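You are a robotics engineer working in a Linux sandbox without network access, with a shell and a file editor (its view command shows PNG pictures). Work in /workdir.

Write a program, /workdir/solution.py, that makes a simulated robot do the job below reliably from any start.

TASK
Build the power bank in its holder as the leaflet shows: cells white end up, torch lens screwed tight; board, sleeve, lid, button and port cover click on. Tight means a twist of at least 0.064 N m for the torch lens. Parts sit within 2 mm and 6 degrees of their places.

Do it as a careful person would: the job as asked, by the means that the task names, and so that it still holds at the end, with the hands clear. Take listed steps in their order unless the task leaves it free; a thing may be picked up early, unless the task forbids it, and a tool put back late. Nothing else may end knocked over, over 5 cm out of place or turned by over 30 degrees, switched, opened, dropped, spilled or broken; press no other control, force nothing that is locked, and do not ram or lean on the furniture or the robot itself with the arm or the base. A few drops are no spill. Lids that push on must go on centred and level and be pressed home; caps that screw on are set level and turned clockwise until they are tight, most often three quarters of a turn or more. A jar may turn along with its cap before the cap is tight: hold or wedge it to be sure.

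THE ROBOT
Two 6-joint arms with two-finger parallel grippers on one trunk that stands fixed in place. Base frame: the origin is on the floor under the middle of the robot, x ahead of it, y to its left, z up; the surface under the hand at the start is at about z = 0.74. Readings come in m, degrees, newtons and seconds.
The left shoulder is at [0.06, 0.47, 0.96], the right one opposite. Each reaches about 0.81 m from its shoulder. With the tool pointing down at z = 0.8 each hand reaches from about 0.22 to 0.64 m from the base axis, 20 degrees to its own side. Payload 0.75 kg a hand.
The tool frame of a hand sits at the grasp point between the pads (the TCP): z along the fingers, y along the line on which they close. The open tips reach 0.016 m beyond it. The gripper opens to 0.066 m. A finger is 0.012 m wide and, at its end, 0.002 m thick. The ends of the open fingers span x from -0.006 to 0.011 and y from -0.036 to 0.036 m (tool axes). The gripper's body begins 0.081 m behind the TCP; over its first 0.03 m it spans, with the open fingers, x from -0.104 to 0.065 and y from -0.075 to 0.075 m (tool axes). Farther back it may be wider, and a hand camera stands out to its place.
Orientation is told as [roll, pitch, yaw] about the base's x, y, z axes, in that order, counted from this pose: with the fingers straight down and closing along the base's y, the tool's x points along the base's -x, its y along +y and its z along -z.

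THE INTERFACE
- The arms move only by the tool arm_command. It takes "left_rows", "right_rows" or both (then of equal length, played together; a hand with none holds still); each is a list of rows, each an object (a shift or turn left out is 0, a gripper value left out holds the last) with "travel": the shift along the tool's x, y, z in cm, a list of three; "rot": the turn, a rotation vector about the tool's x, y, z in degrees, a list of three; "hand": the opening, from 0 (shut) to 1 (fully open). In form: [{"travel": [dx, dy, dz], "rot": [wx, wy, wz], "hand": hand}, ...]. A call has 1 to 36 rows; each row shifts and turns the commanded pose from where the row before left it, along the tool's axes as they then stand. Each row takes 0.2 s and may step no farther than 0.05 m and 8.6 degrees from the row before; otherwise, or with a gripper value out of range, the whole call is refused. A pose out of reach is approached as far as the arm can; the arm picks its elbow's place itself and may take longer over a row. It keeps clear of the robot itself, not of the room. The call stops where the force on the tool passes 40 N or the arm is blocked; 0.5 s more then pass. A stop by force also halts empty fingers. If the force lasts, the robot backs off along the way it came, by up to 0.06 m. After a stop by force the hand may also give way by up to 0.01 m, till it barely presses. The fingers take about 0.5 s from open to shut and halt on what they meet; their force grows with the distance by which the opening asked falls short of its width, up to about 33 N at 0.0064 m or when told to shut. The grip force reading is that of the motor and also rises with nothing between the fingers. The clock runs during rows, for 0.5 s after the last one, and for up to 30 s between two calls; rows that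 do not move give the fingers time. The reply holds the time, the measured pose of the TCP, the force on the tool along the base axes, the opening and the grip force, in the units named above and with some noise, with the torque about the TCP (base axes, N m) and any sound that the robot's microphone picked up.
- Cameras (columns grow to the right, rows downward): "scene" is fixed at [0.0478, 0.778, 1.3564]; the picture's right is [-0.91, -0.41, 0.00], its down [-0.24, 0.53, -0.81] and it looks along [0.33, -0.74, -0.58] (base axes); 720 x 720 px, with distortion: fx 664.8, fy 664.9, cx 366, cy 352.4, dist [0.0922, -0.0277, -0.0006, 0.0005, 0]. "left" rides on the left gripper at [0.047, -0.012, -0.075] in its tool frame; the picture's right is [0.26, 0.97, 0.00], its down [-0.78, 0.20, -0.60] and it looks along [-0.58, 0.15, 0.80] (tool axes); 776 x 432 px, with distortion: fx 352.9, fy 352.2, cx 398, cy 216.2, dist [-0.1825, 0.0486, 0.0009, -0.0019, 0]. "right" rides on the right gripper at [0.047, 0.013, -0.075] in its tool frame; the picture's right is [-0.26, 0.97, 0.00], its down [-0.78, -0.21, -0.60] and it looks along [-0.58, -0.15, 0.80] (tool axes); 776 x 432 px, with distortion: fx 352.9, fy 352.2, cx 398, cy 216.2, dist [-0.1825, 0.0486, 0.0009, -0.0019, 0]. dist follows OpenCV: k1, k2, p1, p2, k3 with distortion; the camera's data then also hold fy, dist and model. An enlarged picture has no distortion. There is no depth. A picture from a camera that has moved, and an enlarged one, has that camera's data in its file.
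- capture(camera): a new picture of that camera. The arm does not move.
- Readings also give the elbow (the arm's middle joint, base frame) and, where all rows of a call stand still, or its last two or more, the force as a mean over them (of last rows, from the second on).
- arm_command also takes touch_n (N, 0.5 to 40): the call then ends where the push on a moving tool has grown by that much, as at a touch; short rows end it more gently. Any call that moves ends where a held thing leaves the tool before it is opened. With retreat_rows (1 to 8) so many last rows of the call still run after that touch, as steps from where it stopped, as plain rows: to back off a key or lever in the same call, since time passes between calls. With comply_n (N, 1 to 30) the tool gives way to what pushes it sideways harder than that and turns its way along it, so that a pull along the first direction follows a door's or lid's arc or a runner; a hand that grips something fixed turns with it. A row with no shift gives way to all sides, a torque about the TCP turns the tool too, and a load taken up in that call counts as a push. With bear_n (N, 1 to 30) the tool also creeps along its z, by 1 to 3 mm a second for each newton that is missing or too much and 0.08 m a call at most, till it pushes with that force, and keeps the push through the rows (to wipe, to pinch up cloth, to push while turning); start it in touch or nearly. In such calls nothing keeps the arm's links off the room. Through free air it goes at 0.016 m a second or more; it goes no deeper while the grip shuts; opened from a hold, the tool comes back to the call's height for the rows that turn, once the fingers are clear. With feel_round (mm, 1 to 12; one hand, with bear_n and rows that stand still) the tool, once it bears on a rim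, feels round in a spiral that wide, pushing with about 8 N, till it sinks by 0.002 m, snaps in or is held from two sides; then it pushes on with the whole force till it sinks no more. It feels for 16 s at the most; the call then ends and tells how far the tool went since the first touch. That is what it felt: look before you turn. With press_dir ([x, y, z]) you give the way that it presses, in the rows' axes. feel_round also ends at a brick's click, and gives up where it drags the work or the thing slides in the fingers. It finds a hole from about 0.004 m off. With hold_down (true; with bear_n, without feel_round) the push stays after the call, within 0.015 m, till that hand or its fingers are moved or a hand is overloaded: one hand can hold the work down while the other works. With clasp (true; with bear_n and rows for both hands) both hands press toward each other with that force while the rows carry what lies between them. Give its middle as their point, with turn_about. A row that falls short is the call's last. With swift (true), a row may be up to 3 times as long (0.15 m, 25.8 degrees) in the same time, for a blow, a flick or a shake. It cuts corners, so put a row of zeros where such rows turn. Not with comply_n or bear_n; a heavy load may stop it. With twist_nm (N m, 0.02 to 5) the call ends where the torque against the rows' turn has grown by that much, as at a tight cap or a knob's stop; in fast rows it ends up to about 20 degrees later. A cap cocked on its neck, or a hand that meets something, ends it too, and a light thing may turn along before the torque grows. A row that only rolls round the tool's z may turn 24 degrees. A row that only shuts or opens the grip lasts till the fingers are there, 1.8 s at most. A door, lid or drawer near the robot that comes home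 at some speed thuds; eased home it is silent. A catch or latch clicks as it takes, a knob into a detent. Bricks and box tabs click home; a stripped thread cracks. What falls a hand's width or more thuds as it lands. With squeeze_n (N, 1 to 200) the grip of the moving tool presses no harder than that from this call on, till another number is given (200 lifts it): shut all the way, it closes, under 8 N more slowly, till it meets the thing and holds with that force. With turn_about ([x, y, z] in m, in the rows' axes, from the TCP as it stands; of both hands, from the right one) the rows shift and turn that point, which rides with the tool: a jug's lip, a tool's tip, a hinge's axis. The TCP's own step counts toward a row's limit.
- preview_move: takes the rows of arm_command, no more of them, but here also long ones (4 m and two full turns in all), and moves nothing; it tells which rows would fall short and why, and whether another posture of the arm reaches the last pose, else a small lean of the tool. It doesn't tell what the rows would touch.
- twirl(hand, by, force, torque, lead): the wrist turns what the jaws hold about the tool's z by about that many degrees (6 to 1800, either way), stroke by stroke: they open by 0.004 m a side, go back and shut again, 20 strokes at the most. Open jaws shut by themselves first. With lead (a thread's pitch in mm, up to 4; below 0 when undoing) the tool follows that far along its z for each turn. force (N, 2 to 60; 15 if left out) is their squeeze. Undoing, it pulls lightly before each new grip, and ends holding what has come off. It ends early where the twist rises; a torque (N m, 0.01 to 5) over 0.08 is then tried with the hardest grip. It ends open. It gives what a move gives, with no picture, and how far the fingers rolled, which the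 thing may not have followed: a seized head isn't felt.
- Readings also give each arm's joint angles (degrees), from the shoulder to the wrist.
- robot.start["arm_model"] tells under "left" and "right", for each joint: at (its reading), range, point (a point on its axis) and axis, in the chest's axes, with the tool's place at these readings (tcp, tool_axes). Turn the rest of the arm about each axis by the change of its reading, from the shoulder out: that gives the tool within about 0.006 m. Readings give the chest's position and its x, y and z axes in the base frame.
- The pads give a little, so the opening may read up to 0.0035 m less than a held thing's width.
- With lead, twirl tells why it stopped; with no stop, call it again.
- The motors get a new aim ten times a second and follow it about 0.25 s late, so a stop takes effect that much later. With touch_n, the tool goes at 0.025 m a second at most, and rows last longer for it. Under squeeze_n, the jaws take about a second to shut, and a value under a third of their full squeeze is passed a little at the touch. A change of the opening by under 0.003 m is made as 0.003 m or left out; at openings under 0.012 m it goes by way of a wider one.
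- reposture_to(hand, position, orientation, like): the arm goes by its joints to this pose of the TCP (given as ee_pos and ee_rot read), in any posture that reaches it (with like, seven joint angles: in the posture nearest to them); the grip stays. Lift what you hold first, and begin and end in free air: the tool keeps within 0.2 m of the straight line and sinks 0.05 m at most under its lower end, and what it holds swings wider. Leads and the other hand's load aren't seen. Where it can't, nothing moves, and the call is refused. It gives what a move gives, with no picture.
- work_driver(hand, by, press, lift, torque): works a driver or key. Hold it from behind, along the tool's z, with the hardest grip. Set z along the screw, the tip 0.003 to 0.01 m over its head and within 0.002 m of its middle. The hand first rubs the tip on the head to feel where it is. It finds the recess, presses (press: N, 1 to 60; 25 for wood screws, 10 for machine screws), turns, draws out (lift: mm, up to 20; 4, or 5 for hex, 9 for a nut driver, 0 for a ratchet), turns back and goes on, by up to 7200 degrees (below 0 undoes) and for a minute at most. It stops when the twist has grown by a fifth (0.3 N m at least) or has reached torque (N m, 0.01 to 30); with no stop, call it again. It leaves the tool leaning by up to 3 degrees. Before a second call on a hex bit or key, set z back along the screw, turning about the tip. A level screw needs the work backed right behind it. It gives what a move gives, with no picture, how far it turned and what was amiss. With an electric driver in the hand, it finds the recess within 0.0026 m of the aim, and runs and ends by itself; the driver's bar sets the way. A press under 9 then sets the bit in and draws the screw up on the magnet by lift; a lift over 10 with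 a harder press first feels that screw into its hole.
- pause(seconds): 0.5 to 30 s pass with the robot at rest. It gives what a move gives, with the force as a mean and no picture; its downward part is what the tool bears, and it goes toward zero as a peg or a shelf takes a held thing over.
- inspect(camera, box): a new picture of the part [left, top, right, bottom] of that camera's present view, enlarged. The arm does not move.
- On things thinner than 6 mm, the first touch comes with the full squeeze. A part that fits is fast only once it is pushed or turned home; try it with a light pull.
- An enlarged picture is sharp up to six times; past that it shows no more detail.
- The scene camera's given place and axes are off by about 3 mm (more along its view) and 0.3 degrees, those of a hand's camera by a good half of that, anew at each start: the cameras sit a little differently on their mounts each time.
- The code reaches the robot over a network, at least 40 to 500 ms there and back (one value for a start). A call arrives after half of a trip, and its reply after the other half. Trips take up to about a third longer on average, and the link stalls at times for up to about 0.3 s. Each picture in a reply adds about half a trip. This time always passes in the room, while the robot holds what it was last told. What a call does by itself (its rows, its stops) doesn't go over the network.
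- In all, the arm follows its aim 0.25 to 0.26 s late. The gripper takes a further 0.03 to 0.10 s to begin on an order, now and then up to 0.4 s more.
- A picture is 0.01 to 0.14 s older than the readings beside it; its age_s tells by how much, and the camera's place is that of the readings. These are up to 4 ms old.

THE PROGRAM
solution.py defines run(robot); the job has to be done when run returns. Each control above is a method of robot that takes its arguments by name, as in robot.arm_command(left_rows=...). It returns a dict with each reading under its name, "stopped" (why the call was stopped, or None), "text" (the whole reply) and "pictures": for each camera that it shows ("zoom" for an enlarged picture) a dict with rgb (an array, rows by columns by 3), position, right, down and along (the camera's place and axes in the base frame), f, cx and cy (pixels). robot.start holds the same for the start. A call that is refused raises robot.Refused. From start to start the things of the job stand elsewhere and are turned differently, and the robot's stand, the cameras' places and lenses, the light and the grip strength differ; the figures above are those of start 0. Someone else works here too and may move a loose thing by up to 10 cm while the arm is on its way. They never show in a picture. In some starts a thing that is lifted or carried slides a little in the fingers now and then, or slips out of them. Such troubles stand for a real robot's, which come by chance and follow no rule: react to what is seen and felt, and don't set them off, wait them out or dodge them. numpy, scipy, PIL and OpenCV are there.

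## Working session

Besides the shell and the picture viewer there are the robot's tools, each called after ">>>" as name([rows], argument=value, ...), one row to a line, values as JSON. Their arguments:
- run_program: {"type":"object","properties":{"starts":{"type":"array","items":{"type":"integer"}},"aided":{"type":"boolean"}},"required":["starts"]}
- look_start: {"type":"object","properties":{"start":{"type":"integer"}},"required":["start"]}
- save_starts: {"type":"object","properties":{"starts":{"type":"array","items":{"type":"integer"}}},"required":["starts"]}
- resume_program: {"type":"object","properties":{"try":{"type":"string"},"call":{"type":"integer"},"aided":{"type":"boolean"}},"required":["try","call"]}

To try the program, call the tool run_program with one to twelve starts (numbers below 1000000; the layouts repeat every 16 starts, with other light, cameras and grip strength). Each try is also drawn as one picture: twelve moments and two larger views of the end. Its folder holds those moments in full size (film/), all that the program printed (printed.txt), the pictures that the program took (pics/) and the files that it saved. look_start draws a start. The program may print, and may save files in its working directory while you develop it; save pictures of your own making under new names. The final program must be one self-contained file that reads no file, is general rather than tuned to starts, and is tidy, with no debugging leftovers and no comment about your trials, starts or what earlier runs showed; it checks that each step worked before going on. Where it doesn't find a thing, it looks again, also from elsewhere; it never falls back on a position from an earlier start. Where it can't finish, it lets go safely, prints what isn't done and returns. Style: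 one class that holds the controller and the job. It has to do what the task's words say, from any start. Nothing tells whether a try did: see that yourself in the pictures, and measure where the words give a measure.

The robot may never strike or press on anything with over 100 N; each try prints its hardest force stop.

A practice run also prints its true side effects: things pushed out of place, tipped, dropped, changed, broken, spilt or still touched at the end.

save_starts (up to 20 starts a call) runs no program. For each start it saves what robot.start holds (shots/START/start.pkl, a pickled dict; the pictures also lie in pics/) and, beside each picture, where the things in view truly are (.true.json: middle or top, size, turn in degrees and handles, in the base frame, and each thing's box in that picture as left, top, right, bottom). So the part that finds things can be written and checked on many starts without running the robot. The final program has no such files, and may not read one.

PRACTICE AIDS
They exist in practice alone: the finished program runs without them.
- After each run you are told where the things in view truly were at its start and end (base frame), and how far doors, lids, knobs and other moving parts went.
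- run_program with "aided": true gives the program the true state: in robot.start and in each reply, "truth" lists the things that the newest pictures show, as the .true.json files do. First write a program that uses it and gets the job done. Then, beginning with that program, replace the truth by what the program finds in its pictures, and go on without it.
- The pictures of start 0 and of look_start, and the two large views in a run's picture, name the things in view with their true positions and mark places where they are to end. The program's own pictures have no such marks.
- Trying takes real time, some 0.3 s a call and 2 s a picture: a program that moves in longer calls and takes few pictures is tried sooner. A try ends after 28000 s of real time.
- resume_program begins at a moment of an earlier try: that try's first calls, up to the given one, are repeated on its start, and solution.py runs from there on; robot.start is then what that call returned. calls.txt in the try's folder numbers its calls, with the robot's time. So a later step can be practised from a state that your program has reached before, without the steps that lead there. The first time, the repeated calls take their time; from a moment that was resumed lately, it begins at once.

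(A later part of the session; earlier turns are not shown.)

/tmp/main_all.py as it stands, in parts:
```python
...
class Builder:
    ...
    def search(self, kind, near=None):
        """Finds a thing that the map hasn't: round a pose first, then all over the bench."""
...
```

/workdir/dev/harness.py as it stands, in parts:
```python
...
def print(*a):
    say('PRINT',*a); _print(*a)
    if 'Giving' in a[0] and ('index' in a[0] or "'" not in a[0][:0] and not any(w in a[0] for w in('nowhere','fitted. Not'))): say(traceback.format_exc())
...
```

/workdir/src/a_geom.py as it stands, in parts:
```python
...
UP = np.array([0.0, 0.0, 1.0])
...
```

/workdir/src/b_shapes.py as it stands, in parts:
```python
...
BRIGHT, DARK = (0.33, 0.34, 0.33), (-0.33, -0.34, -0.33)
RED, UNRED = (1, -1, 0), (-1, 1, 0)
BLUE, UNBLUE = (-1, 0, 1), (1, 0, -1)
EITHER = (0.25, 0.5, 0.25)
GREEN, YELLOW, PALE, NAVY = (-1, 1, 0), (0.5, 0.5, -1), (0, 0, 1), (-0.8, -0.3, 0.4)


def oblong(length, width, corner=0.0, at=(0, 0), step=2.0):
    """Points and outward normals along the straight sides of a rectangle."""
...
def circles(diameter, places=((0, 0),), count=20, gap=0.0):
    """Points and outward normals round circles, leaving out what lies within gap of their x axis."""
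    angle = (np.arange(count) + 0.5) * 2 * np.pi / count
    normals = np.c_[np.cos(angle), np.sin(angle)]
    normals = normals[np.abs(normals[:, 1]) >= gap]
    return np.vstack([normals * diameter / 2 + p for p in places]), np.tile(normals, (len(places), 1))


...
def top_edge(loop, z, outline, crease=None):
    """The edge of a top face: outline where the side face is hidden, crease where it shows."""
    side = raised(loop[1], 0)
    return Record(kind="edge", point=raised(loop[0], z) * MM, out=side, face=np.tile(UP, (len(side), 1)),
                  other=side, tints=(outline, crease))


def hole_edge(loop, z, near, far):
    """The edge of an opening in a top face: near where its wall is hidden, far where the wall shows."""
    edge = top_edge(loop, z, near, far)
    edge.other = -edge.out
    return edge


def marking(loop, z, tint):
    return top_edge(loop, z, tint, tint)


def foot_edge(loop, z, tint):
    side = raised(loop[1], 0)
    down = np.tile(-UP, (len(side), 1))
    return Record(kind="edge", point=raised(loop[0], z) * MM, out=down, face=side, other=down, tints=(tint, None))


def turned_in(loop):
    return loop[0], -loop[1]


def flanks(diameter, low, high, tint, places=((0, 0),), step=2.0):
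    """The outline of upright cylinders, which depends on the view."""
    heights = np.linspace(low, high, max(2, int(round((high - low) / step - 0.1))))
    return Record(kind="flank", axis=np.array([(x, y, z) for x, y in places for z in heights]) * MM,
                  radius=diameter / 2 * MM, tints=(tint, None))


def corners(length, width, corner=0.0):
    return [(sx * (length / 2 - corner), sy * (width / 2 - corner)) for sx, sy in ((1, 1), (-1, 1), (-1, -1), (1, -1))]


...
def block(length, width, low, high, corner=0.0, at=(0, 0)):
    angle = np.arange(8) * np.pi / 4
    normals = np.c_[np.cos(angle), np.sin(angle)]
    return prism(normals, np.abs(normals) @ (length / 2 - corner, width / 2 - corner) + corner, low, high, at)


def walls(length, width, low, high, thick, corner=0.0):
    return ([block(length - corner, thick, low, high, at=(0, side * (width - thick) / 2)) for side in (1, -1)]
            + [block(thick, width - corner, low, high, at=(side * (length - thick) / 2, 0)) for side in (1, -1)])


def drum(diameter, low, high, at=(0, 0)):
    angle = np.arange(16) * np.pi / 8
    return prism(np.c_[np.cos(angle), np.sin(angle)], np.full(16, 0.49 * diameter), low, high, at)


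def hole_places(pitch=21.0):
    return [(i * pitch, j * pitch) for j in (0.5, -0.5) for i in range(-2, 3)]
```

```bash
cd /workdir; cat src/e_find.py; cat dev/q1.py; cat dev/h1.py; cat dev/core.py dev/offline.py; ls dev runs | head -150
```

```text
# ---------------------------------------------------------------- finding things by colour

TABLE = 0.74
PLAN_STEP = 0.002
PLAN = np.stack(np.meshgrid(np.arange(0.12, 0.86, PLAN_STEP), np.arange(-0.64, 0.64, PLAN_STEP), indexing="ij"), -1)

# Log brightness, red over green and green over blue, against the table's wood, with their tolerances.
COLOURS = {
    "wood": ((-0.1, 0.0, 0.0), (0.3, 0.055, 0.075)),
    "blue": ((-0.3, -0.53, -0.78), (0.35, 0.12, 0.14)),
    "red": ((-0.3, 0.73, -0.25), (0.4, 0.2, 0.16)),
    "orange": ((-0.4, 0.36, 0.35), (0.7, 0.14, 0.22)),
    "green": ((-0.5, -0.82, -0.08), (0.45, 0.2, 0.12)),
    "white": ((0.55, -0.24, -0.35), (0.2, 0.08, 0.08)),
    "pale": ((0.25, -0.23, -0.31), (0.25, 0.07, 0.08)),
    "grey": ((0.0, -0.28, -0.45), (0.25, 0.07, 0.09)),
    "navy": ((-1.1, -0.42, -0.65), (0.5, 0.17, 0.17)),
    "black": ((-1.1, -0.25, -0.41), (0.4, 0.1, 0.11)),
}


def wood_colour(views):
    """The log colour of the table, which fills most of the upper part of these pictures."""
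    level = np.log(np.vstack([view.rgb[:140:3, ::3].reshape(-1, 3) for view in views]) + 8.0)
    wood = np.log([158, 125, 84])
    for width in (0.2, 0.1, 0.06):
        hue = np.diff(level - wood, axis=1)
        near = (np.abs(hue) < width).all(1) & (np.abs((level - wood).mean(1)) < 0.6)
        if near.any():
            wood = np.median(level[near], axis=0)
    return wood


def colour_match(view, colour):
    """For each pixel that the fingers leave free, how well it has the colour (0 to 1)."""
    if view.tones is None:
        coarse = np.stack(np.meshgrid(np.arange(2, view.size[0], 4.0), np.arange(2, view.size[1], 4.0)), -1)
        hidden = blocked(to_rays(view, coarse).reshape(-1, 3), np.zeros(3), view.screens).reshape(coarse.shape[:2])
        level = np.log(cv2.GaussianBlur(view.rgb.astype(np.float32), (0, 0), 0.7) + 8) - view.wood
        tones = np.dstack([level.mean(-1), -np.diff(level, axis=-1)])
        tones[cv2.resize(hidden.astype(np.uint8), tuple(map(int, view.size))) > 0] = 2
        view.tones = np.clip(np.round(tones * 64) + 128, 0, 255).astype(np.uint8)
    centre, tolerance = COLOURS[colour]
    table = ((((np.arange(256)[:, None] - 128) / 64 - centre) / tolerance) ** 2).astype(np.float32)
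    distance = cv2.transform(cv2.LUT(view.tones, table[None]), np.ones((1, 3), np.float32))
    return 1 / (1 + (distance / 5) ** 2)


def from_above(view, colour, height):
    """The colour's match over the plan of the table, for what lies at a height above it."""
    coarse = PLAN[1::5, 1::5] + PLAN_STEP
    pixels = project(view, np.dstack([coarse, np.full(coarse.shape[:2], TABLE + height)])).astype(np.float32)
    pixels = cv2.resize(pixels, (5 * pixels.shape[1], 5 * pixels.shape[0]))[:PLAN.shape[0], :PLAN.shape[1]]
    return cv2.remap(colour_match(view, colour), pixels, None, cv2.INTER_LINEAR, borderMode=cv2.BORDER_CONSTANT, borderValue=0)


def stencil(length, width, yaw, sign):
    """Weights over the plan's grid that count for an oblong (a disc where both sizes are equal) and against its surroundings."""
    radius = int(np.hypot(length + 12, width + 12) * MM / PLAN_STEP / 2) + 1
    steps = np.arange(-radius, radius + 1) * PLAN_STEP / MM
    xy = np.stack(np.meshgrid(steps, steps, indexing="ij"), -1) @ rot_z(yaw)[:2, :2]
    outside = np.linalg.norm(xy, axis=-1) - length / 2 if length == width else (np.abs(xy) - (length / 2, width / 2)).max(-1)

    def within(distance):
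        return np.clip(0.5 - distance * MM / PLAN_STEP, 0, 1)

    body = within(outside) - sign.hollow * within(outside + 4)
    against = [within(outside - 6) - within(outside)]
    if sign.dots:
        against.append(within(np.linalg.norm(xy[:, :, None] - hole_places(), axis=-1).min(-1) - sign.dots / 2))
        body -= against[-1]
    return (body / body.sum() - sum(0.6 * part / part.sum() for part in against)).astype(np.float32)


def patches(view, sign, most):
    """The places and turns at which a picture best shows a sign."""
    layers = [from_above(view, colour, height * MM) for colour, height, _, _ in sign.patches]
    rows, columns = np.nonzero(layers[0] > 0.5)
    if len(rows) < 5:
        return []
    box = np.s_[max(rows.min() - 40, 0):rows.max() + 40, max(columns.min() - 40, 0):columns.max() + 40]
    yaws = [0.0] if all(length == width for _, _, length, width in sign.patches) else np.arange(0, np.pi, 10 * DEG)
    scores = np.array([np.mean([cv2.filter2D(layer[box], -1, stencil(length, width, yaw, sign), borderType=cv2.BORDER_CONSTANT)
                                for layer, (_, _, length, width) in zip(layers, sign.patches)], axis=0) for yaw in yaws])
    best, found = scores.max(0), []
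    while len(found) < most and best.max() > 0.25:
        at = np.unravel_index(best.argmax(), best.shape)
        found.append(Record(score=best[at], place=PLAN[box][at], yaw=yaws[scores[(slice(None),) + at].argmax()]))
        best[np.linalg.norm(PLAN[box] - found[-1].place, axis=-1) < 0.75 * sign.patches[0][3] * MM] = 0
    return found


def sign(*patches, foot=0.0, rise=1.5, tilt=1.0, hollow=False, dots=0):
    """How a thing shows from above: (colour, height, length, width) of its patches, and how it may stand, in mm and degrees."""
    return Record(patches=patches, hollow=hollow, dots=dots, foot=TABLE + foot * MM, spread=spread_of((30, 30, rise), (tilt, tilt, 8)))


SIGNS = {
    "deep": sign(("orange", 24, 107, 44), ("orange", 0, 107, 44)),
    "blue": sign(("blue", 12, 106, 43), foot=11, rise=5),
    "red": sign(("red", 12, 100, 38), foot=11, rise=5),
    "holder": sign(("black", 14, 111, 48), rise=0.1, tilt=0.1),
    "shallow": sign(("white", 10, 107, 44), dots=10),
    "rack": sign(("pale", 17, 184, 76), rise=0.3, tilt=0.3),
    "sleeve": sign(("navy", 79, 114, 51), ("navy", 4, 114, 51), hollow=True),
    "lid": sign(("black", 13, 114, 51)),
    "board": sign(("green", 9, 96, 38), foot=3, rise=4, tilt=3),
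    "cell": sign(("white", 67, 14, 14), ("green", 45, 18, 18), ("green", 28, 18, 18), foot=2, rise=2.5, tilt=0.7),
    "lens": sign(("white", 12, 22, 22)),
    "button": sign(("red", 7, 13, 13)),
    "cover": sign(("grey", 8, 28, 20)),
}

ROOM_STEP = 0.003
ROOM = np.stack(np.meshgrid(*[np.arange(-40, 41)] * 2, np.arange(1, 40), indexing="ij"), -1) * ROOM_STEP
LYING = pose(rot_y(np.pi / 2), (-0.0325, 0, 0.009))
UPENDED = pose(rot_y(np.pi), (0, 0, 0.0646))


def pointing(axes):
    """Rotations that turn z into the given directions and keep y level."""
    level = unit(np.cross(UP, axes) + (0, 1e-9, 0))
    return np.stack([np.cross(level, axes), level, axes], -1)


def best_rod(volume):
    """The score, middle and direction of the cell that best fills what scores high in a volume over the ROOM's grid."""
    random = np.random.default_rng(0)
    inside = np.vstack([raised(np.vstack([circles(12, count=6)[0], (0, 0)]), z) for z in np.linspace(-28, 28, 9)]) * MM
    smooth = uniform_filter(volume, 4)
    middles = ROOM.reshape(-1, 3)[np.argsort(-smooth.ravel())[:600]]
    axes = np.zeros_like(middles)
    for shift, turn in zip(np.geomspace(0.005, 0.0005, 10), np.r_[1, np.geomspace(0.3, 0.015, 9)]):
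        picks = random.integers(len(middles), size=3000)
        middles, axes = middles[picks] + shift * random.normal(size=(3000, 3)), unit(axes[picks] + turn * random.normal(size=(3000, 3)))
        points = middles[:, None] + np.einsum("hij,pj->hpi", pointing(axes), inside)
        scores = map_coordinates(volume, np.moveaxis(points - ROOM[0, 0, 0], -1, 0) / ROOM_STEP, order=1, cval=-1).mean(1)
        best = np.argsort(-scores)[:60]
        middles, axes = middles[best], axes[best]
    return scores.max(), middles[0], axes[0]


def whiteness(view, where, others):
    """How much a picture shows the top of a cell as its white end; None if it doesn't show it."""
    ring = apply(where, raised(circles(11, count=12)[0], KINDS["cell"].size[2] + 0.5) * MM)
    pixels = project(view, ring)
    if unit(view.pose[:3, 3] - ring[0]) @ where[:3, 2] < 0.3 or not in_picture(view, pixels).all() or out_of_sight(view, ring, others).any():
        return None
    return np.median((np.log(sample(view.rgb, pixels) + 8.0) - view.wood).mean(1))
import sys,re; sys.path.insert(0,'/workdir/dev')
from core import *
P=sum([pickle.load(open(f,'rb')) for f in glob.glob('runs/029*/probe.pkl')],[])
R=[]
for name,sh,T,n,text in P:
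    if 'short' in text and 'body' not in text: continue
    s=np.sign(sh[1]); pts=apply(T,np.vstack([BODY_POINTS,finger_points(0.066)]))*(1,s,1)
    R.append(Record(bad='body' in text,w=wrist_of(T)*(1,s,1),pts=pts,p=T[:3,3]*(1,s,1),T=T,sh=sh))
if __name__=='__main__':
  for key,f in (('wrist',lambda r:r.w),('minx',lambda r:r.pts[r.pts[:,0].argmin()])):
    print(key,'rows x, cols y (own side +) from -0.2 step .05')
    for x in np.arange(0.04,0.33,0.02):
        print('%.2f'%x,' '.join('%7s'%('%d/%d'%(sum(r.bad for r in c),len(c)) if c else '') for y in np.arange(-0.2,0.5,0.05) for c in [[r for r in R if x<=f(r)[0]<x+0.02 and y<=f(r)[1]<y+0.05]]))
  print('by tcp z',[(z,sum(r.bad for r in R if abs(r.p[2]-z)<0.01),sum(1 for r in R if abs(r.p[2]-z)<0.01)) for z in(0.745,0.8,0.88,0.97)])
import sys; sys.path.insert(0,'/workdir/dev')
from offline import *
def restore(d,name):
    n,state,reply=pickle.load(open(d+'/ck_%s.pkl'%name,'rb'))
    t=Tape(d); b=Builder.__new__(Builder); b.__dict__.update(state); b.robot=t; b.reply=reply
    for th in b.things: th.shape=SHAPES[th.kind]
    return n,t,b
if __name__=='__main__':
  ims=[]
  for s in sys.argv[1:]:
    d='runs/028_start'+s; n,t,b=restore(d,'blue'); h=b.all_of('holder')[0]
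    for k in [k for k in t.V if k>n][:2]:
        arm=t.seek(b,k); v=b.look(arm); print(s,k,h.seen and (h.seen.count,round(h.seen.share,2),round(h.seen.surprise),fmt(h.seen.twist*U6)))
    e=outline(v,h,b.solids([h])); c=e.pixels.mean(0).astype(int); x0=int(np.clip(c[0]-130,0,776-260)); y0=int(np.clip(c[1]-108,0,432-216))
    ims.append(overlay(v,[h],3,(x0,y0,x0+260,y0+216),s))
  save(mont(ims,2))
import glob,os,sys,json,pickle
for _f in ['src/a_geom.py','src/b_shapes.py','dev/shapes2.py','src/c_vision.py','src/d_parts.py']+sorted(glob.glob('/workdir/src/e_*.py')):
    _p=os.path.join('/workdir',_f); exec(compile(open(_p).read(),_p,'exec'))
open('/tmp/main_all.py','w').write(open('/workdir/src/f_main.py').read()+open('/workdir/src/g_job.py').read())
exec(compile(open('/tmp/main_all.py').read(),'/tmp/main_all.py','exec'))
sys.path.insert(0,'/workdir/dev')
from mont import mont
np.set_printoptions(suppress=True,precision=2,linewidth=200)
U6=np.r_[[1000]*3,[1/DEG]*3]
def fmt(v): return '['+' '.join('%.1f'%x for x in v)+']'
def fp(T): return fmt(np.r_[T[:3,3]*1000,rotation_vector(T[:3,:3]@rot_z(-yaw_of(T)))[:2]/DEG,yaw_of(T)/DEG])
def loadall(path):
    out=[]
    with open(path,'rb') as f:
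        while True:
            try: out.append(pickle.load(f))
            except EOFError: return out
def rundir(r):
    c=sorted(glob.glob('/workdir/runs/%03d_*'%int(r))) if str(r).isdigit() else [r]
    return c[0]
def load_pic(png):
    p=json.load(open(png[:-4]+'.json')); p['rgb']=cv2.imread(png)[:,:,::-1].copy(); return p
def views_of(r):
    """call number -> (view, things)"""
    d=rundir(r); tape=loadall(d+'/tape.pkl'); shots=[t for t in tape if t[1] in('capture','inspect')]
    pngs=[p for p in sorted(glob.glob(d+'/pics/*.png'),key=lambda p:int(os.path.basename(p).split('_')[0])) if not os.path.basename(p).startswith('000')]
    pngs=pngs[len(pngs)-len(shots):] if len(pngs)>=len(shots) else pngs
    file={t[0]:p for t,p in zip(shots,pngs)}
    out={}
    for n,name,P,w,mount,things in loadall(d+'/views.pkl'):
        if n in file: out[n]=(file[n],name,P,w,mount,things)
    return out
def open_view(rec):
    f,name,P,w,mount,things=rec
    v=make_view(load_pic(f),finger_screens(w,mount)); v.pose=P; v.name=name; v.width=w; v.mount=mount
    return v,[Record(kind=k,pose=T,shape=SHAPES[k],good=g,held=h) for k,T,g,h in things]
def overlay(v,things,scale=2,crop=None,label=''):
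    im=np.clip(v.rgb,0,255).astype(np.uint8)[:,:,::-1]
    x0,y0,x1,y1=crop or (0,0,*v.size)
    im=cv2.resize(im[y0:y1,x0:x1],None,fx=scale,fy=scale,interpolation=cv2.INTER_CUBIC)
    for t in things:
        e=outline(v,t,[s for o in things if o is not t for s in placed_solids(o)])
        if e is None: continue
        col=(0,255,255) if getattr(t,'good',True) else (255,0,255)
        for p in ((e.pixels-(x0,y0)+0.5)*scale-0.5): cv2.circle(im,(int(round(p[0])),int(round(p[1]))),0 if scale<1.5 else 1,col,-1)
    cv2.putText(im,label,(4,16),0,0.55,(0,255,0),1)
    return im
def save(im,path='/workdir/dev/v/a.png'):
    if os.path.exists(path): os.remove(path)
    cv2.imwrite(path,im)
import sys; sys.path.insert(0,'/workdir/dev')
from core import *
NAMES={'blue contact plate':'blue','deep cell frame':'deep','round cell':'cell','shallow cell frame':'shallow','red contact plate':'red','charger board':'board','power bank sleeve':'sleeve','power bank lid':'lid'}
def truth(start):
    T=[]
    for f in glob.glob('/workdir/shots/%d/pics/*.true.json'%(start%16)):
        d=json.load(open(f)); d=d['things'] if isinstance(d,dict) and 'things' in d else d
        for t in d:
            if t['name'] in NAMES and not any(np.linalg.norm(np.array(t['centre'])-u['centre'])<0.003 for u in T): T.append(t)
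    return [(NAMES[t['name']],flat_pose(*t['centre'][:2],t['foot_top_z'][0],t['yaw']*DEG)) for t in T]
class Tape:
    """plays back the pictures of a run"""
    Refused=ValueError
    def __init__(s,d):
        s.d=d; s.tape=loadall(d+'/tape.pkl'); s.start=s.tape[0][3]; s.V=views_of(d); s.n=0
    def seek(s,b,n):
        s.n=n; b.reply=[t[3] for t in s.tape if t[0]<n and t[1]!='capture'][-1]
        return [a for a in b.arms if a.name==s.V[n][1]][0]
    def capture(s,camera): return dict(pictures={camera:load_pic(s.V[s.n][0])})
dev:
ba.py
bot.py
cap.py
core.py
dims.py
dry.py
e2.py
e3.py
e4.py
e5.py
e6.py
e7.py
e8.py
e9.py
f1.py
h1.py
harness.py
k1.py
k10.py
k11.py
k12.py
k13.py
k14.py
k15.py
k16.py
k17.py
k18.py
k19.py
k2.py
k20.py
k21.py
k3.py
k4.py
k5.py
k6.py
k7.py
k8.py
k9.py
kin.py
late.py
lg.sh
lib.py
mont.py
offline.py
ortho.py
p1.py
p2.py
p3.py
p4.py
plot.py
probe.py
q1.py
rect.py
s1.py
seed1.py
shapes2.py
shapes_dev.py
show.py
t1.py
t2.py
t3.py
t4.py
t5.py
t6.py
t7.py
t8.py
v
v1.py
v10.py
v11.py
v12.py
v13.py
v2.py
v3.py
v4.py
v5.py
v6.py
v7.py
v8.py
v9.py
x1.py
x2.py
x3.py
x4.py
y1.py
z1.py

runs:
002_start0
003_start1
004_start1
005_start1
006_start1
006_start12
006_start13
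006_start9
007_start1
008_start1
008_start9
009_start1
010_start1
011_start1
012_start1
013_start1
014_start1
015_start1
016_start1
017_start1
018_start1
019_start16
019_start18
019_start19
019_start20
019_start21
019_start23
019_start24
019_start26
019_start27
019_start29
020_start16
020_start18
020_start19
020_start24
020_start29
020_start30
021_start16
021_start18
021_start19
021_start24
021_start29
021_start30
022_start18
022_start19
023_start18
024_start18
025_start18
025_start19
026_start16
026_start18
026_start29
026_start30
027_start32
027_start33
027_start34
027_start35
027_start36
027_start37
027_start38
027_start39
```

```bash
cd /workdir; cat > dev/q2.py <<'E'
import sys; sys.path.insert(0,'/workdir/dev')
from q1 import *
bad=np.array([r.bad for r in R]); print(len(R),bad.sum())
best=[]
for x0 in np.arange(0.12,0.22,0.005):
    for z0 in np.arange(0.76,1.0,0.01):
        pred=np.array([((r.pts[:,0]<x0)&(r.pts[:,2]<z0)).any() for r in R])
        best.append(((bad&~pred).sum(),(~bad&pred).sum(),x0,z0))
best.sort(key=lambda b:3*b[0]+b[1])
for b in best[:8]: print(b)
for miss in (0,3,6,12): print(miss,min([b for b in best if b[0]<=miss],key=lambda b:b[1],default=None))
E
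python3 dev/q2.py; cat dev/probe.py | head -40; python3 dev/h1.py 48 50 52 57 58 56
```

```text
1481 360
(np.int64(13), np.int64(31), np.float64(0.17500000000000004), np.float64(0.8500000000000001))
(np.int64(11), np.int64(42), np.float64(0.18000000000000005), np.float64(0.8400000000000001))
(np.int64(20), np.int64(21), np.float64(0.17500000000000004), np.float64(0.8400000000000001))
(np.int64(13), np.int64(43), np.float64(0.17500000000000004), np.float64(0.8600000000000001))
(np.int64(10), np.int64(53), np.float64(0.18000000000000005), np.float64(0.8500000000000001))
(np.int64(22), np.int64(23), np.float64(0.17000000000000004), np.float64(0.8500000000000001))
(np.int64(19), np.int64(32), np.float64(0.18000000000000005), np.float64(0.8300000000000001))
(np.int64(20), np.int64(34), np.float64(0.17000000000000004), np.float64(0.8600000000000001))
0 (np.int64(0), np.int64(221), np.float64(0.18000000000000005), np.float64(0.9100000000000001))
3 (np.int64(3), np.int64(144), np.float64(0.18000000000000005), np.float64(0.8700000000000001))
6 (np.int64(4), np.int64(127), np.float64(0.17500000000000004), np.float64(0.8800000000000001))
12 (np.int64(11), np.int64(42), np.float64(0.18000000000000005), np.float64(0.8400000000000001))

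import pickle
def run(robot):
    b=Builder(robot); out=[]
    rng=np.random.default_rng(int(abs(robot.start['left_ee_pos'][2])*1e5))
    for arm in b.arms:
        side=np.sign(arm.shoulder[1])
        for other in b.arms: b.anchor(other)
        b.park([a for a in b.arms if a is not arm][0])
        b.travel(arm,pose(DOWN,(0.42,side*0.12,0.95)))
        n=0
        while n<260:
            p=np.array([rng.uniform(0.17,0.45),side*rng.uniform(-0.12,0.45),rng.choice([0.745,0.745,0.8,0.88,0.97])])
            T=pose(rot_z(rng.uniform(-np.pi,np.pi))@DOWN@rot_y(rng.uniform(-48,48)*DEG),p)
            q=joints_for(arm.shoulder,T); w=wrist_of(T)
            if not 0.1<w[0]<0.33 or spare_reach(arm.shoulder,w)<0.01 or abs(q[3])>75*DEG or not 12*DEG<q[4]<118*DEG or abs(q[5])>167*DEG: continue
            n+=1
            path=[T0 for T0 in b.way(arm,arm.aim,pose(T[:3,:3],(0.42,side*0.15,0.95)))][::4][1:]+[pose(T[:3,:3],(0.42,side*0.15,0.95)),T]
            rows=[]; at=arm.aim
            for P in path:
                st=inverse(at)@P; at=P; rows.append({"travel":(100*st[:3,3]).tolist(),"rot":(rotation_vector(st[:3,:3])/DEG).tolist()})
            try: text=robot.preview_move(**{arm.name+'_rows':rows})['text']
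            except robot.Refused as e: text='refused '+str(e)
            out.append((arm.name,arm.shoulder,T,len(rows),text))
    pickle.dump(out,open('probe.pkl','wb'))
48 51 (270, np.float64(0.74), 1, '[-0.1 -0.7 0.2 -0.1 0.1 -0.1]')
48 53 (284, np.float64(0.75), 5, '[-0.1 -0.5 0.0 -0.0 0.1 -0.2]')
50 51 (269, np.float64(0.94), 3, '[1.2 0.3 0.7 0.1 -0.1 -0.1]')
50 53 (283, np.float64(0.76), 7, '[-0.1 -0.6 -0.1 -0.1 0.1 -0.3]')
52 50 (346, np.float64(0.61), 1, '[2.4 -0.2 0.7 0.1 -0.1 -0.0]')
52 52 (253, np.float64(0.74), 4, '[0.1 0.1 0.7 -0.0 0.0 0.0]')
57 51 (262, np.float64(0.71), 4, '[0.3 1.0 0.8 0.2 -0.0 -0.2]')
57 53 (281, np.float64(0.74), 3, '[0.0 0.3 -0.4 0.1 0.1 0.1]')
58 52 (346, np.float64(0.59), 1, '[-0.9 1.1 -1.1 0.2 0.1 -0.0]')
58 54 (253, np.float64(0.78), 1, '[-0.1 -0.2 0.2 -0.1 -0.0 -0.1]')
56 50 (238, np.float64(0.93), 4, '[3.9 -0.8 0.8 -0.3 -0.2 0.1]')
56 52 (261, np.float64(0.64), 2, '[-0.1 0.0 -0.3 0.0 0.1 0.1]')
```

View /workdir/dev/v/a.png

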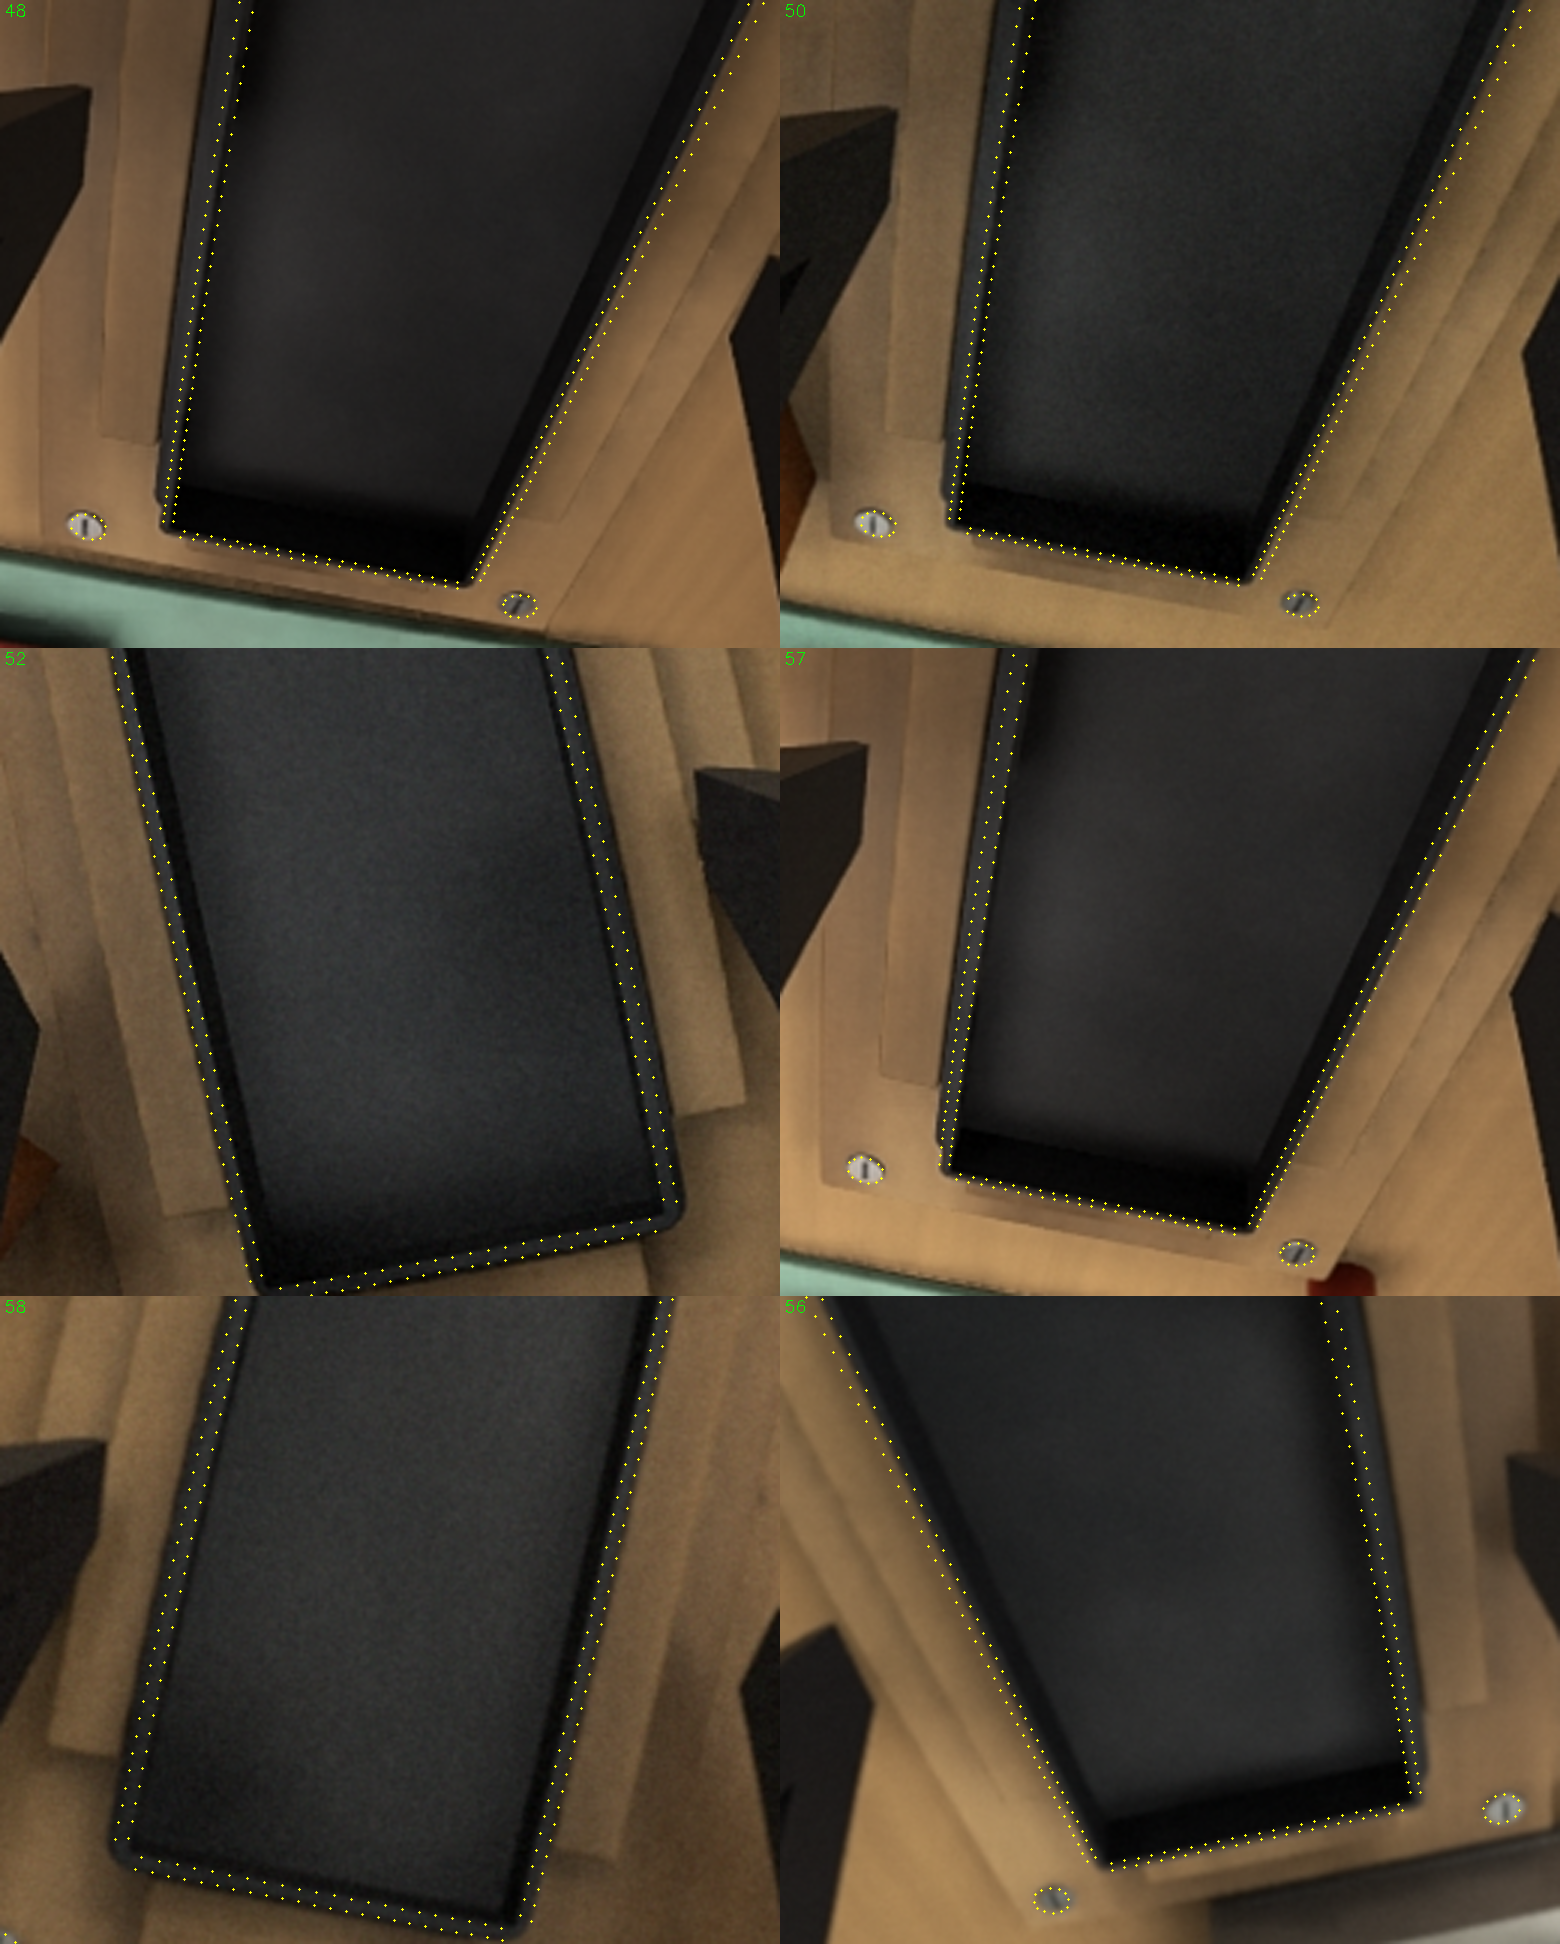

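```bash
cd /workdir; cat >> src/b_shapes.py <<'E'


def flanged_rim(rim, high, flange, low, tint):
    """The outline of a rim on a slightly wider flange: whichever of the two sticks out."""
    upper, lower = top_edge(rim, high, tint), top_edge(flange, low, tint)
    slope = np.arctan2(flange[0][0, 0] - rim[0][0, 0], high - low)
    upper.other, lower.face = (edge.out * np.cos(slope) + UP * np.sin(slope) for edge in (upper, lower))
    return [upper, lower]


HOLES = [(21.0 * i, 21.0 * j) for j in (0.5, -0.5) for i in range(-2, 3)]
SCREWS = corners(144, 74)
POSTS = [(34, 0), (-34, 0)]
BOSS = [(-38, 0)]
PORTS = [(28, 0), (42, 0)]
SHAPES = {
    "holder": [
        top_edge(circles(5.7, SCREWS, 12), 6.85, BLUE), foot_edge(circles(5.7, SCREWS, 12), 6.2, BLUE),
        block(91, 68, 0, 8), block(132, 40, 0, 8)],
    "tray": [
        *flanged_rim(oblong(110.9, 47.8, 2), 17.45, oblong(114.4, 51.4, 3), 12, DARK),
        hole_edge(oblong(108, 45, 1), 17.45, None, DARK), *walls(110.9, 47.8, 5, 17.45, 1.5)],
    "rack": [
        top_edge(oblong(184.4, 76.2, step=4), 17, BLUE, BRIGHT), foot_edge(oblong(184.4, 76.2, step=4), 0, BLUE),
        marking(circles(19, [(36 * i, 19 * j) for i in range(-2, 3) for j in (1, -1)], 10), 17, DARK), block(184.4, 76.2, 0, 17)],
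    "blue": [
        top_edge(oblong(106.1, 43.1), 1.3, BLUE), foot_edge(oblong(106.1, 43.1), 0, BLUE),
        marking(circles(11.9, HOLES, gap=0.55), 1.85, METAL), block(106.1, 43.1, 0, 1.3)],
    "deep": [
        top_edge(oblong(107, 44), 24, RED, BRIGHT), foot_edge(oblong(107, 44), 0, RED), marking(circles(18.9, HOLES), 24, DARK),
        flanks(0.1, 2, 22, RED, corners(107, 44)), block(107, 44, 0, 24)],
    "cell": [
        flanks(17.8, 3, 62, GREEN), foot_edge(circles(17.8), 0.5, GREEN), marking(circles(14.5), 64.6, METAL),
        top_edge(circles(17.7), 64.3, GREEN), drum(17.8, 0, 64.6)],
    "shallow": [
        marking(circles(12.8, HOLES), 9.3, DARK), foot_edge(oblong(106.8, 43.9), 0, BLUE), top_edge(oblong(105.8, 43.4, 2), 11.3, BLUE),
        block(106.8, 43.9, 0, 9.3), *walls(105.8, 43.4, 0, 11.3, 2.2)],
    "red": [
        top_edge(oblong(99.9, 37.9), 1.6, RED), foot_edge(oblong(99.9, 37.9), 0, RED), marking(circles(5, HOLES, 10), 1.75, UNRED),
        top_edge(oblong(23.3, 11.4), 9.8, BLACK), foot_edge(oblong(23.3, 11.4), 1.6, BLACK), top_edge(circles(5.7, POSTS, 12), 9.8, UNRED),
        block(99.9, 37.9, 0, 1.6), block(23.3, 11.4, 0, 9.8), *[drum(5.7, 0, 9.8, at) for at in POSTS]],
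    "board": [
        top_edge(oblong(96, 38, 2), 5.7, GREEN), foot_edge(oblong(96, 38, 2), 4.1, GREEN),
        top_edge(circles(13.8, BOSS), 10, RED), marking(circles(5.1, BOSS, 14), 10.9, YELLOW),
        top_edge(oblong(17.3, 11.6, at=(7, 0)), 11.3, RED), foot_edge(oblong(17.3, 11.6, at=(7, 0)), 5.7, RED),
        *[top_edge(oblong(5.6, 13, at=at), 14, RED) for at in PORTS], *[block(5.6, 13, 5, 14, at=at) for at in PORTS],
        block(96, 38, 4.1, 5.7, 2), block(17.3, 11.6, 5, 11.3, at=(7, 0)), drum(13.8, 5, 10, BOSS[0]), block(6, 6, 5, 10, at=(-12, 0))],
    "sleeve": [
        top_edge(oblong(114.4, 51.4, 3), 81.8, BLUE, PALE), marking(oblong(111, 48, 2), 81.8, UNPALE),
        foot_edge(oblong(114.4, 51.4, 3), 0, BLUE), foot_edge(turned_in(oblong(111, 48, 2)), 0, NAVY),
        flanks(6, 3, 79, BLUE, corners(114.4, 51.4, 3)), *walls(114.4, 51.4, 0, 81.8, 1.6, 3)],
    "lid": [
        top_edge(oblong(114.3, 51.4, 3), 16, DARK, BRIGHT), foot_edge(oblong(114.3, 51.4, 3), 3.1, DARK),
        top_edge(circles(18, BOSS, 24), 22, BRIGHT), marking(circles(5.9, BOSS, 16), 22.1, YELLOW),
        top_edge(circles(13.6, [(-12, 0)]), 16, DARK), top_edge(oblong(24.7, 16.7, at=(35, 0)), 16, DARK),
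        block(114.3, 51.4, 3.1, 16, 3), drum(18, 0, 22, BOSS[0])],
    "lens": [marking(circles(20.3, count=32), 12, EITHER), top_edge(circles(27.1, count=40), 12, PALE, PALE), drum(27.1, 0, 12)],
    "cover": [
        top_edge(oblong(28.05, 20.2, 1, step=1), 8.3, PALE), foot_edge(oblong(28.05, 20.2, 1, step=1), 5.2, PALE),
        block(28.05, 20.2, 5.2, 8.3, 1)],
    "button": [
        top_edge(circles(12.8, count=32), 8.5, RED), foot_edge(circles(12.8, count=32), 0, RED), flanks(12.8, 1, 8, RED, step=1),
        drum(12.8, 0, 9)],
}
E
python3 - <<'E'
import re
p='/workdir/src/b_shapes.py'; s=open(p).read()
s=s.replace('''

def hole_places(pitch=21.0):
    return [(i * pitch, j * pitch) for j in (0.5, -0.5) for i in range(-2, 3)]
''','')
s=s.replace('''RED, UNRED = (1, -1, 0), (-1, 1, 0)
BLUE, UNBLUE = (-1, 0, 1), (1, 0, -1)
EITHER = (0.25, 0.5, 0.25)
GREEN, YELLOW, PALE, NAVY = (-1, 1, 0), (0.5, 0.5, -1), (0, 0, 1), (-0.8, -0.3, 0.4)
''','''RED, UNRED = (1, -1, 0), (-1, 1, 0)
PALE, UNPALE = (0, 0, 1), (0, 0, -1)
METAL, BLACK = (1, 0, 0), (-1, 0, 0)
BLUE, GREEN, YELLOW, NAVY = (-1, 0, 1), (-1, 1, 0), (0.5, 0.5, -1), (-0.8, -0.3, 0.4)
EITHER = (0.25, 0.5, 0.25)
''')
open(p,'w').write(s)
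for f in ('d_parts','e_find'):
    p='/workdir/src/%s.py'%f; s=open(p).read(); s=s.replace('hole_places()','HOLES'); open(p,'w').write(s)
p='/workdir/dev/core.py'; s=open(p).read(); s=s.replace("'dev/shapes2.py',",""); open(p,'w').write(s)
p='/workdir/mk.sh'; s=open(p).read(); s=s.replace("dev/shapes2.py ",""); open(p,'w').write(s)
E
tail -n 75 src/b_shapes.py | head -20; cat dev/dry.py; cat dev/p1.py dev/p2.py dev/p3.py; grep -l shapes2 dev/*.py
```

```text
def walls(length, width, low, high, thick, corner=0.0):
    return ([block(length - corner, thick, low, high, at=(0, side * (width - thick) / 2)) for side in (1, -1)]
            + [block(thick, width - corner, low, high, at=(side * (length - thick) / 2, 0)) for side in (1, -1)])


def drum(diameter, low, high, at=(0, 0)):
    angle = np.arange(16) * np.pi / 8
    return prism(np.c_[np.cos(angle), np.sin(angle)], np.full(16, 0.49 * diameter), low, high, at)



def flanged_rim(rim, high, flange, low, tint):
    """The outline of a rim on a slightly wider flange: whichever of the two sticks out."""
    upper, lower = top_edge(rim, high, tint), top_edge(flange, low, tint)
    slope = np.arctan2(flange[0][0, 0] - rim[0][0, 0], high - low)
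    upper.other, lower.face = (edge.out * np.cos(slope) + UP * np.sin(slope) for edge in (upper, lower))
    return [upper, lower]

# dry run of solution.py against an ideal robot whose looks always succeed, to catch slips of the pen
import sys,os,pickle,numpy as np
sys.path.insert(0,'/workdir/dev'); import p1
W=p1.world(int(sys.argv[1]) if len(sys.argv)>1 else 0)
os.makedirs('/tmp/dry',exist_ok=True); os.chdir('/tmp/dry')
exec(compile(open('/workdir/solution.py').read(),'/workdir/solution.py','exec'))
from scipy.spatial.transform import Rotation as Ro
class Dry:
    Refused=ValueError
    def __init__(s):
        s.start=W.robot.start; s.T={h:read_pose(s.start,h) for h in HANDS}; s.M={h:inverse(s.T[h])@camera_pose(s.start['pictures'][h]) for h in HANDS}; s.r=dict(s.start); s.r['stopped']=None; s.r['text']=''
    def arm_command(s,**kw):
        if 'twist_nm' in kw and s.c>=4: kw={k:v[:1] if k.endswith('rows') else v for k,v in kw.items()}
        for h in HANDS:
            for row in kw.get(h+'_rows',[]):
                assert np.linalg.norm(row['travel'])<5 and np.linalg.norm(row['rot'])<8.6
                s.T[h]=s.T[h]@pose(rotation(np.array(row['rot'])*DEG),np.array(row['travel'])/100); s.r['t']+=0.2
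                if 'hand' in row: s.r[h+'_width']=max(row['hand']*0.066,G[0]-0.0012)
            s.r[h+'_ee_pos']=s.T[h][:3,3].copy(); s.r[h+'_ee_rot']=Ro.from_matrix(s.T[h][:3,:3]@DOWN).as_euler('xyz',degrees=True)
        s.r['t']+=0.5; s.r['text']=''; s.r['stopped']='twist' if 'twist_nm' in kw and s.count()>4 else None; return dict(s.r)
    c=0
    def count(s): s.c+=1; return s.c
    def twirl(s,**kw): return dict(s.r)
    reposture_to=twirl
    def capture(s,camera):
        C=s.T[camera]@s.M[camera]; p=dict(s.start['pictures'][camera]); p.update(position=C[:3,3],right=C[:3,0],down=C[:3,1],along=C[:3,2])
        return dict(pictures={camera:p})
G=[0]
looseness=lambda s,q:(np.zeros(6),np.full(6,1e-6))
_grasp=Builder.grasp
def grasp(s,arm,part,grip,*a,**k): G[0]=grip.width; _grasp(s,arm,part,grip,*a,**k)
Builder.grasp=grasp
def survey(s,*a):
    if not s.things:
        s.view_from(s.arms[0],s.vantage(s.arms[0],(0.3,0.3,1.09),(0.4,0.3,0.74)))
        for t in W.things: s.add_thing(t.kind,t.pose,np.eye(6)*1e-6)
        while s.missing('cell'): s.add_thing('cell',flat_pose(0.3,0.3+0.03*s.missing('cell'),TABLE),np.eye(6)*1e-6)
        s.fixtures=W.fixtures; s.bare=W.bare
Builder.survey=survey
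Builder.match=lambda s,v,t,w=0: Record(good=True,count=50,whole=50,share=1,surprise=0,spread=np.eye(6)*1e-8)
def push(s,arm,f,p,_p=Builder.push):
    T=s.tool(arm); r=_p(s,arm,f,p); s.slide(arm,T); s.snapped|=f>20 and not (arm.held and arm.held.kind in('lid','cover')); return r
Builder.push=push
run(Dry()); print(open('log.txt').read()[-1500:])
import sys,time; sys.path.insert(0,'/workdir/dev')
from offline import *
def world(s):
    b=Builder(Record(start=pickle.load(open('/workdir/shots/%d/start.pkl'%s,'rb'))))
    T=truth(s); d={k:P for k,P in T}; H=d['red'][:2,3]+(0.04,0.165)
    h=b.add_thing('holder',flat_pose(*H,TABLE,-np.pi/2),np.eye(6)); b.fixtures=fixtures_round(h.pose)
    for k,P in T: b.add_thing(k,P,np.eye(6))
    for k,p in(('lid',(0.45,-0.42)),('lens',(0.3,0.4)),('cover',(0.3,0.45)),('button',(0.25,0.4))): b.add_thing(k,flat_pose(*p,TABLE,0.5),np.eye(6))
    rel=PLAN-H; b.bare=(rel[...,0]>-0.21)&(rel[...,0]<0.11)&~((rel[...,0]<0.1)&(np.abs(rel[...,1]+0.165)<0.08))
    return b
if __name__=='__main__':
  for s in map(int,sys.argv[1:]):
    b=world(s); out=[]; c0=time.process_time()
    for kind,base,at in STEPS:
        if not any(not t.built for t in b.all_of(kind)): continue
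        task=Record(base=b.all_of(base)[0],offset=pose(None,np.array(at)*MM),**vars(RECIPES[kind])); part=b.loose_parts(kind,task)[0]; txt=kind[:3]
        for hop in range(9):
            c=b.plan(part,task)
            if not c: txt+=' NONE'; c=Record(task=task,part=part)
            else: txt+=' %s%.0f/%.0f'%(c.arm.name[0].upper(),c.grip.lean/DEG,c.cost)+('c%.0f'%(c.task.cant/DEG) if c.task.cant else '')+('*' if not c.grip.precise else '')+(c.part.kind[:3] if c.part is not part else '')
            c.part.pose=b.goal(c.task)
            if c.task.base: break
        part.built=True
        if kind!='cell' or 'NONE' in txt or hop: out.append(txt)
    print(s,'|'.join(out),'cpu %.0f'%(time.process_time()-c0),flush=True)
import sys; sys.path.insert(0,'/workdir/dev')
from core import *
def restore(path):
    n,d,reply=pickle.load(open(path,'rb')); b=Builder.__new__(Builder); b.failures=[]; b.__dict__.update(d); b.reply=reply
    for t in b.things: t.shape=SHAPES[t.kind]
    return b
def task_of(b,kind):
    k,base,at=[s for s in STEPS if s[0]==kind][0]
    return Record(base=b.all_of(base)[0],offset=pose(None,np.array(at)*MM),**vars(RECIPES[kind]))
if __name__=='__main__':
    b=restore(sys.argv[1]); kind=sys.argv[2]; task=task_of(b,kind); part=b.all_of(kind)[0]
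    print([(t.kind,fp(t.pose)) for t in b.things if t.kind!='cell'])
    for arm in b.arms:
        s=b.stances(arm,part); e=b.stances(arm,part,task)
        print(arm.name,'start',[(round(g.lean/DEG),round(g.middle[0]*1000),round(c,1)) for g,(c,_) in zip(grips_of(kind),s) if c<np.inf][:30])
        print(arm.name,'end',[(round(g.lean/DEG),round(g.middle[0]*1000),round(c,1)) for g,(c,_) in zip(grips_of(kind),e) if c<np.inf][:30])
    sp=b.free_spots(part); print(len(sp), sorted({(round(s[0,3]*1000),round(s[1,3]*1000)) for s in sp}))
import sys; sys.path.insert(0,'/workdir/dev')
from p2 import *
b=restore(sys.argv[1]); dx=float(sys.argv[2])*MM if len(sys.argv)>2 else 0
for t in b.things: t.pose=shifted(t.pose,(dx,-dx,0))
print([(a.name,fmt(a.shoulder*1000),fmt(a.error[JOINTS]/DEG)) for a in b.arms])
for kind,base,at in STEPS:
    if not any(not t.built for t in b.all_of(kind)): continue
    task=Record(base=b.all_of(base)[0],offset=pose(None,np.array(at)*MM),**vars(RECIPES[kind])); part=b.loose_parts(kind,task)[0]; txt=kind[:3]
    for hop in range(9):
        c=b.plan(part,task)
        if not c: txt+=' NONE'; c=Record(task=task,part=part)
        else: txt+=' %s%.0f@%.0f/%.0f(sp%.0f)'%(c.arm.name[0].upper(),c.grip.lean/DEG,c.grip.middle[0]*1000,c.cost,b.spare(c.arm,c.place)*1000)+('c%.0f'%(c.task.cant/DEG) if c.task.cant else '')+('*' if not c.grip.precise else '')+(c.part.kind[:3] if c.part is not part else '')
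        c.part.pose=b.goal(c.task)
        if c.task.base: break
    part.built=True; b.cover_up(kind); print(txt,end=' | ',flush=True)
```

```bash
cd /workdir; cat > dev/k22.py <<'E'
import sys,re,glob
# travel of pushes
for d in sorted(glob.glob('/workdir/runs/02[678]_*')):
    kind=None; cur=None; out=[]
    for l in open(d+'/log.txt'):
        m=re.search(r'PLAN (\w+)',l)
        if m: kind=m.group(1)
        if l.startswith('   push'): cur=[kind,l.split()[1],[],False]; out.append(cur)
        elif l.startswith('    p') and cur: cur[2].append(float(re.findall(r'\[(.*?)\]',l)[0].split()[2]))
        elif 'snap' in l and '!' in l and cur: cur[3]=True; cur[2].append('S')
    for k,f,z,s in out:
        if int(f)>9: print(d[-7:],k,f,z)
E
python3 dev/k22.py | sort -k2,2 -s | cut -c1-110 | head -80
```

```text
start48 board 32 [-1.0, 'S', -2.1, -0.8]
start50 board 32 [-0.2, -0.9, 'S', -2.4, -2.1]
start51 board 32 [-2.4, -2.8, -4.0, -4.7, -6.6, -5.7]
start51 board 32 [-0.6, -0.9, 'S', -2.2, -1.0]
start54 board 32 [-0.5, -1.0, 'S', -2.3, -0.7]
start57 board 32 [-0.3, -0.7, 'S', -2.0, -1.0]
start61 board 32 [-0.9, -1.2, 'S', -2.3, -1.9]
start48 button 26 ['S', -1.2, -1.0]
start48 cover 26 [-0.3, 'S', -0.9, -0.4]
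start54 cover 26 [-0.3, -1.6, -2.1, -3.0, -1.3]
start48 lid 32 [-0.3, -0.4, -0.8, -1.0, -1.2, 0.6]
start48 lid 32 [-0.4, -0.5, 'S', -1.6, -1.1]
start50 lid 32 [-1.7, -1.9, 'S', -2.7, -2.2]
start54 lid 32 [-0.4, -1.6, -1.9, -2.0, -2.3, -0.9]
start54 lid 32 [-0.2, 'S', -0.9, -0.7]
start48 sleeve 32 [-0.4, -1.1, -1.2, 'S', -2.3, -1.9]
start50 sleeve 32 [-0.3, -0.4, 'S', -1.5, -1.2]
start54 sleeve 32 [-0.5, -0.5, -0.5, 'S', -1.7, -1.8]
start57 sleeve 32 [-0.3, -0.4, -1.2, -1.4, -1.6, -0.5]
start57 sleeve 32 [-0.8, -0.9, -1.0, -1.1, -1.5, -1.5]
start57 sleeve 32 [-1.1, -1.1, -1.3, -1.6, -5.8, -5.5]
start61 sleeve 32 [-0.8, -1.0, -1.2, 'S', -2.3, -2.1]
```

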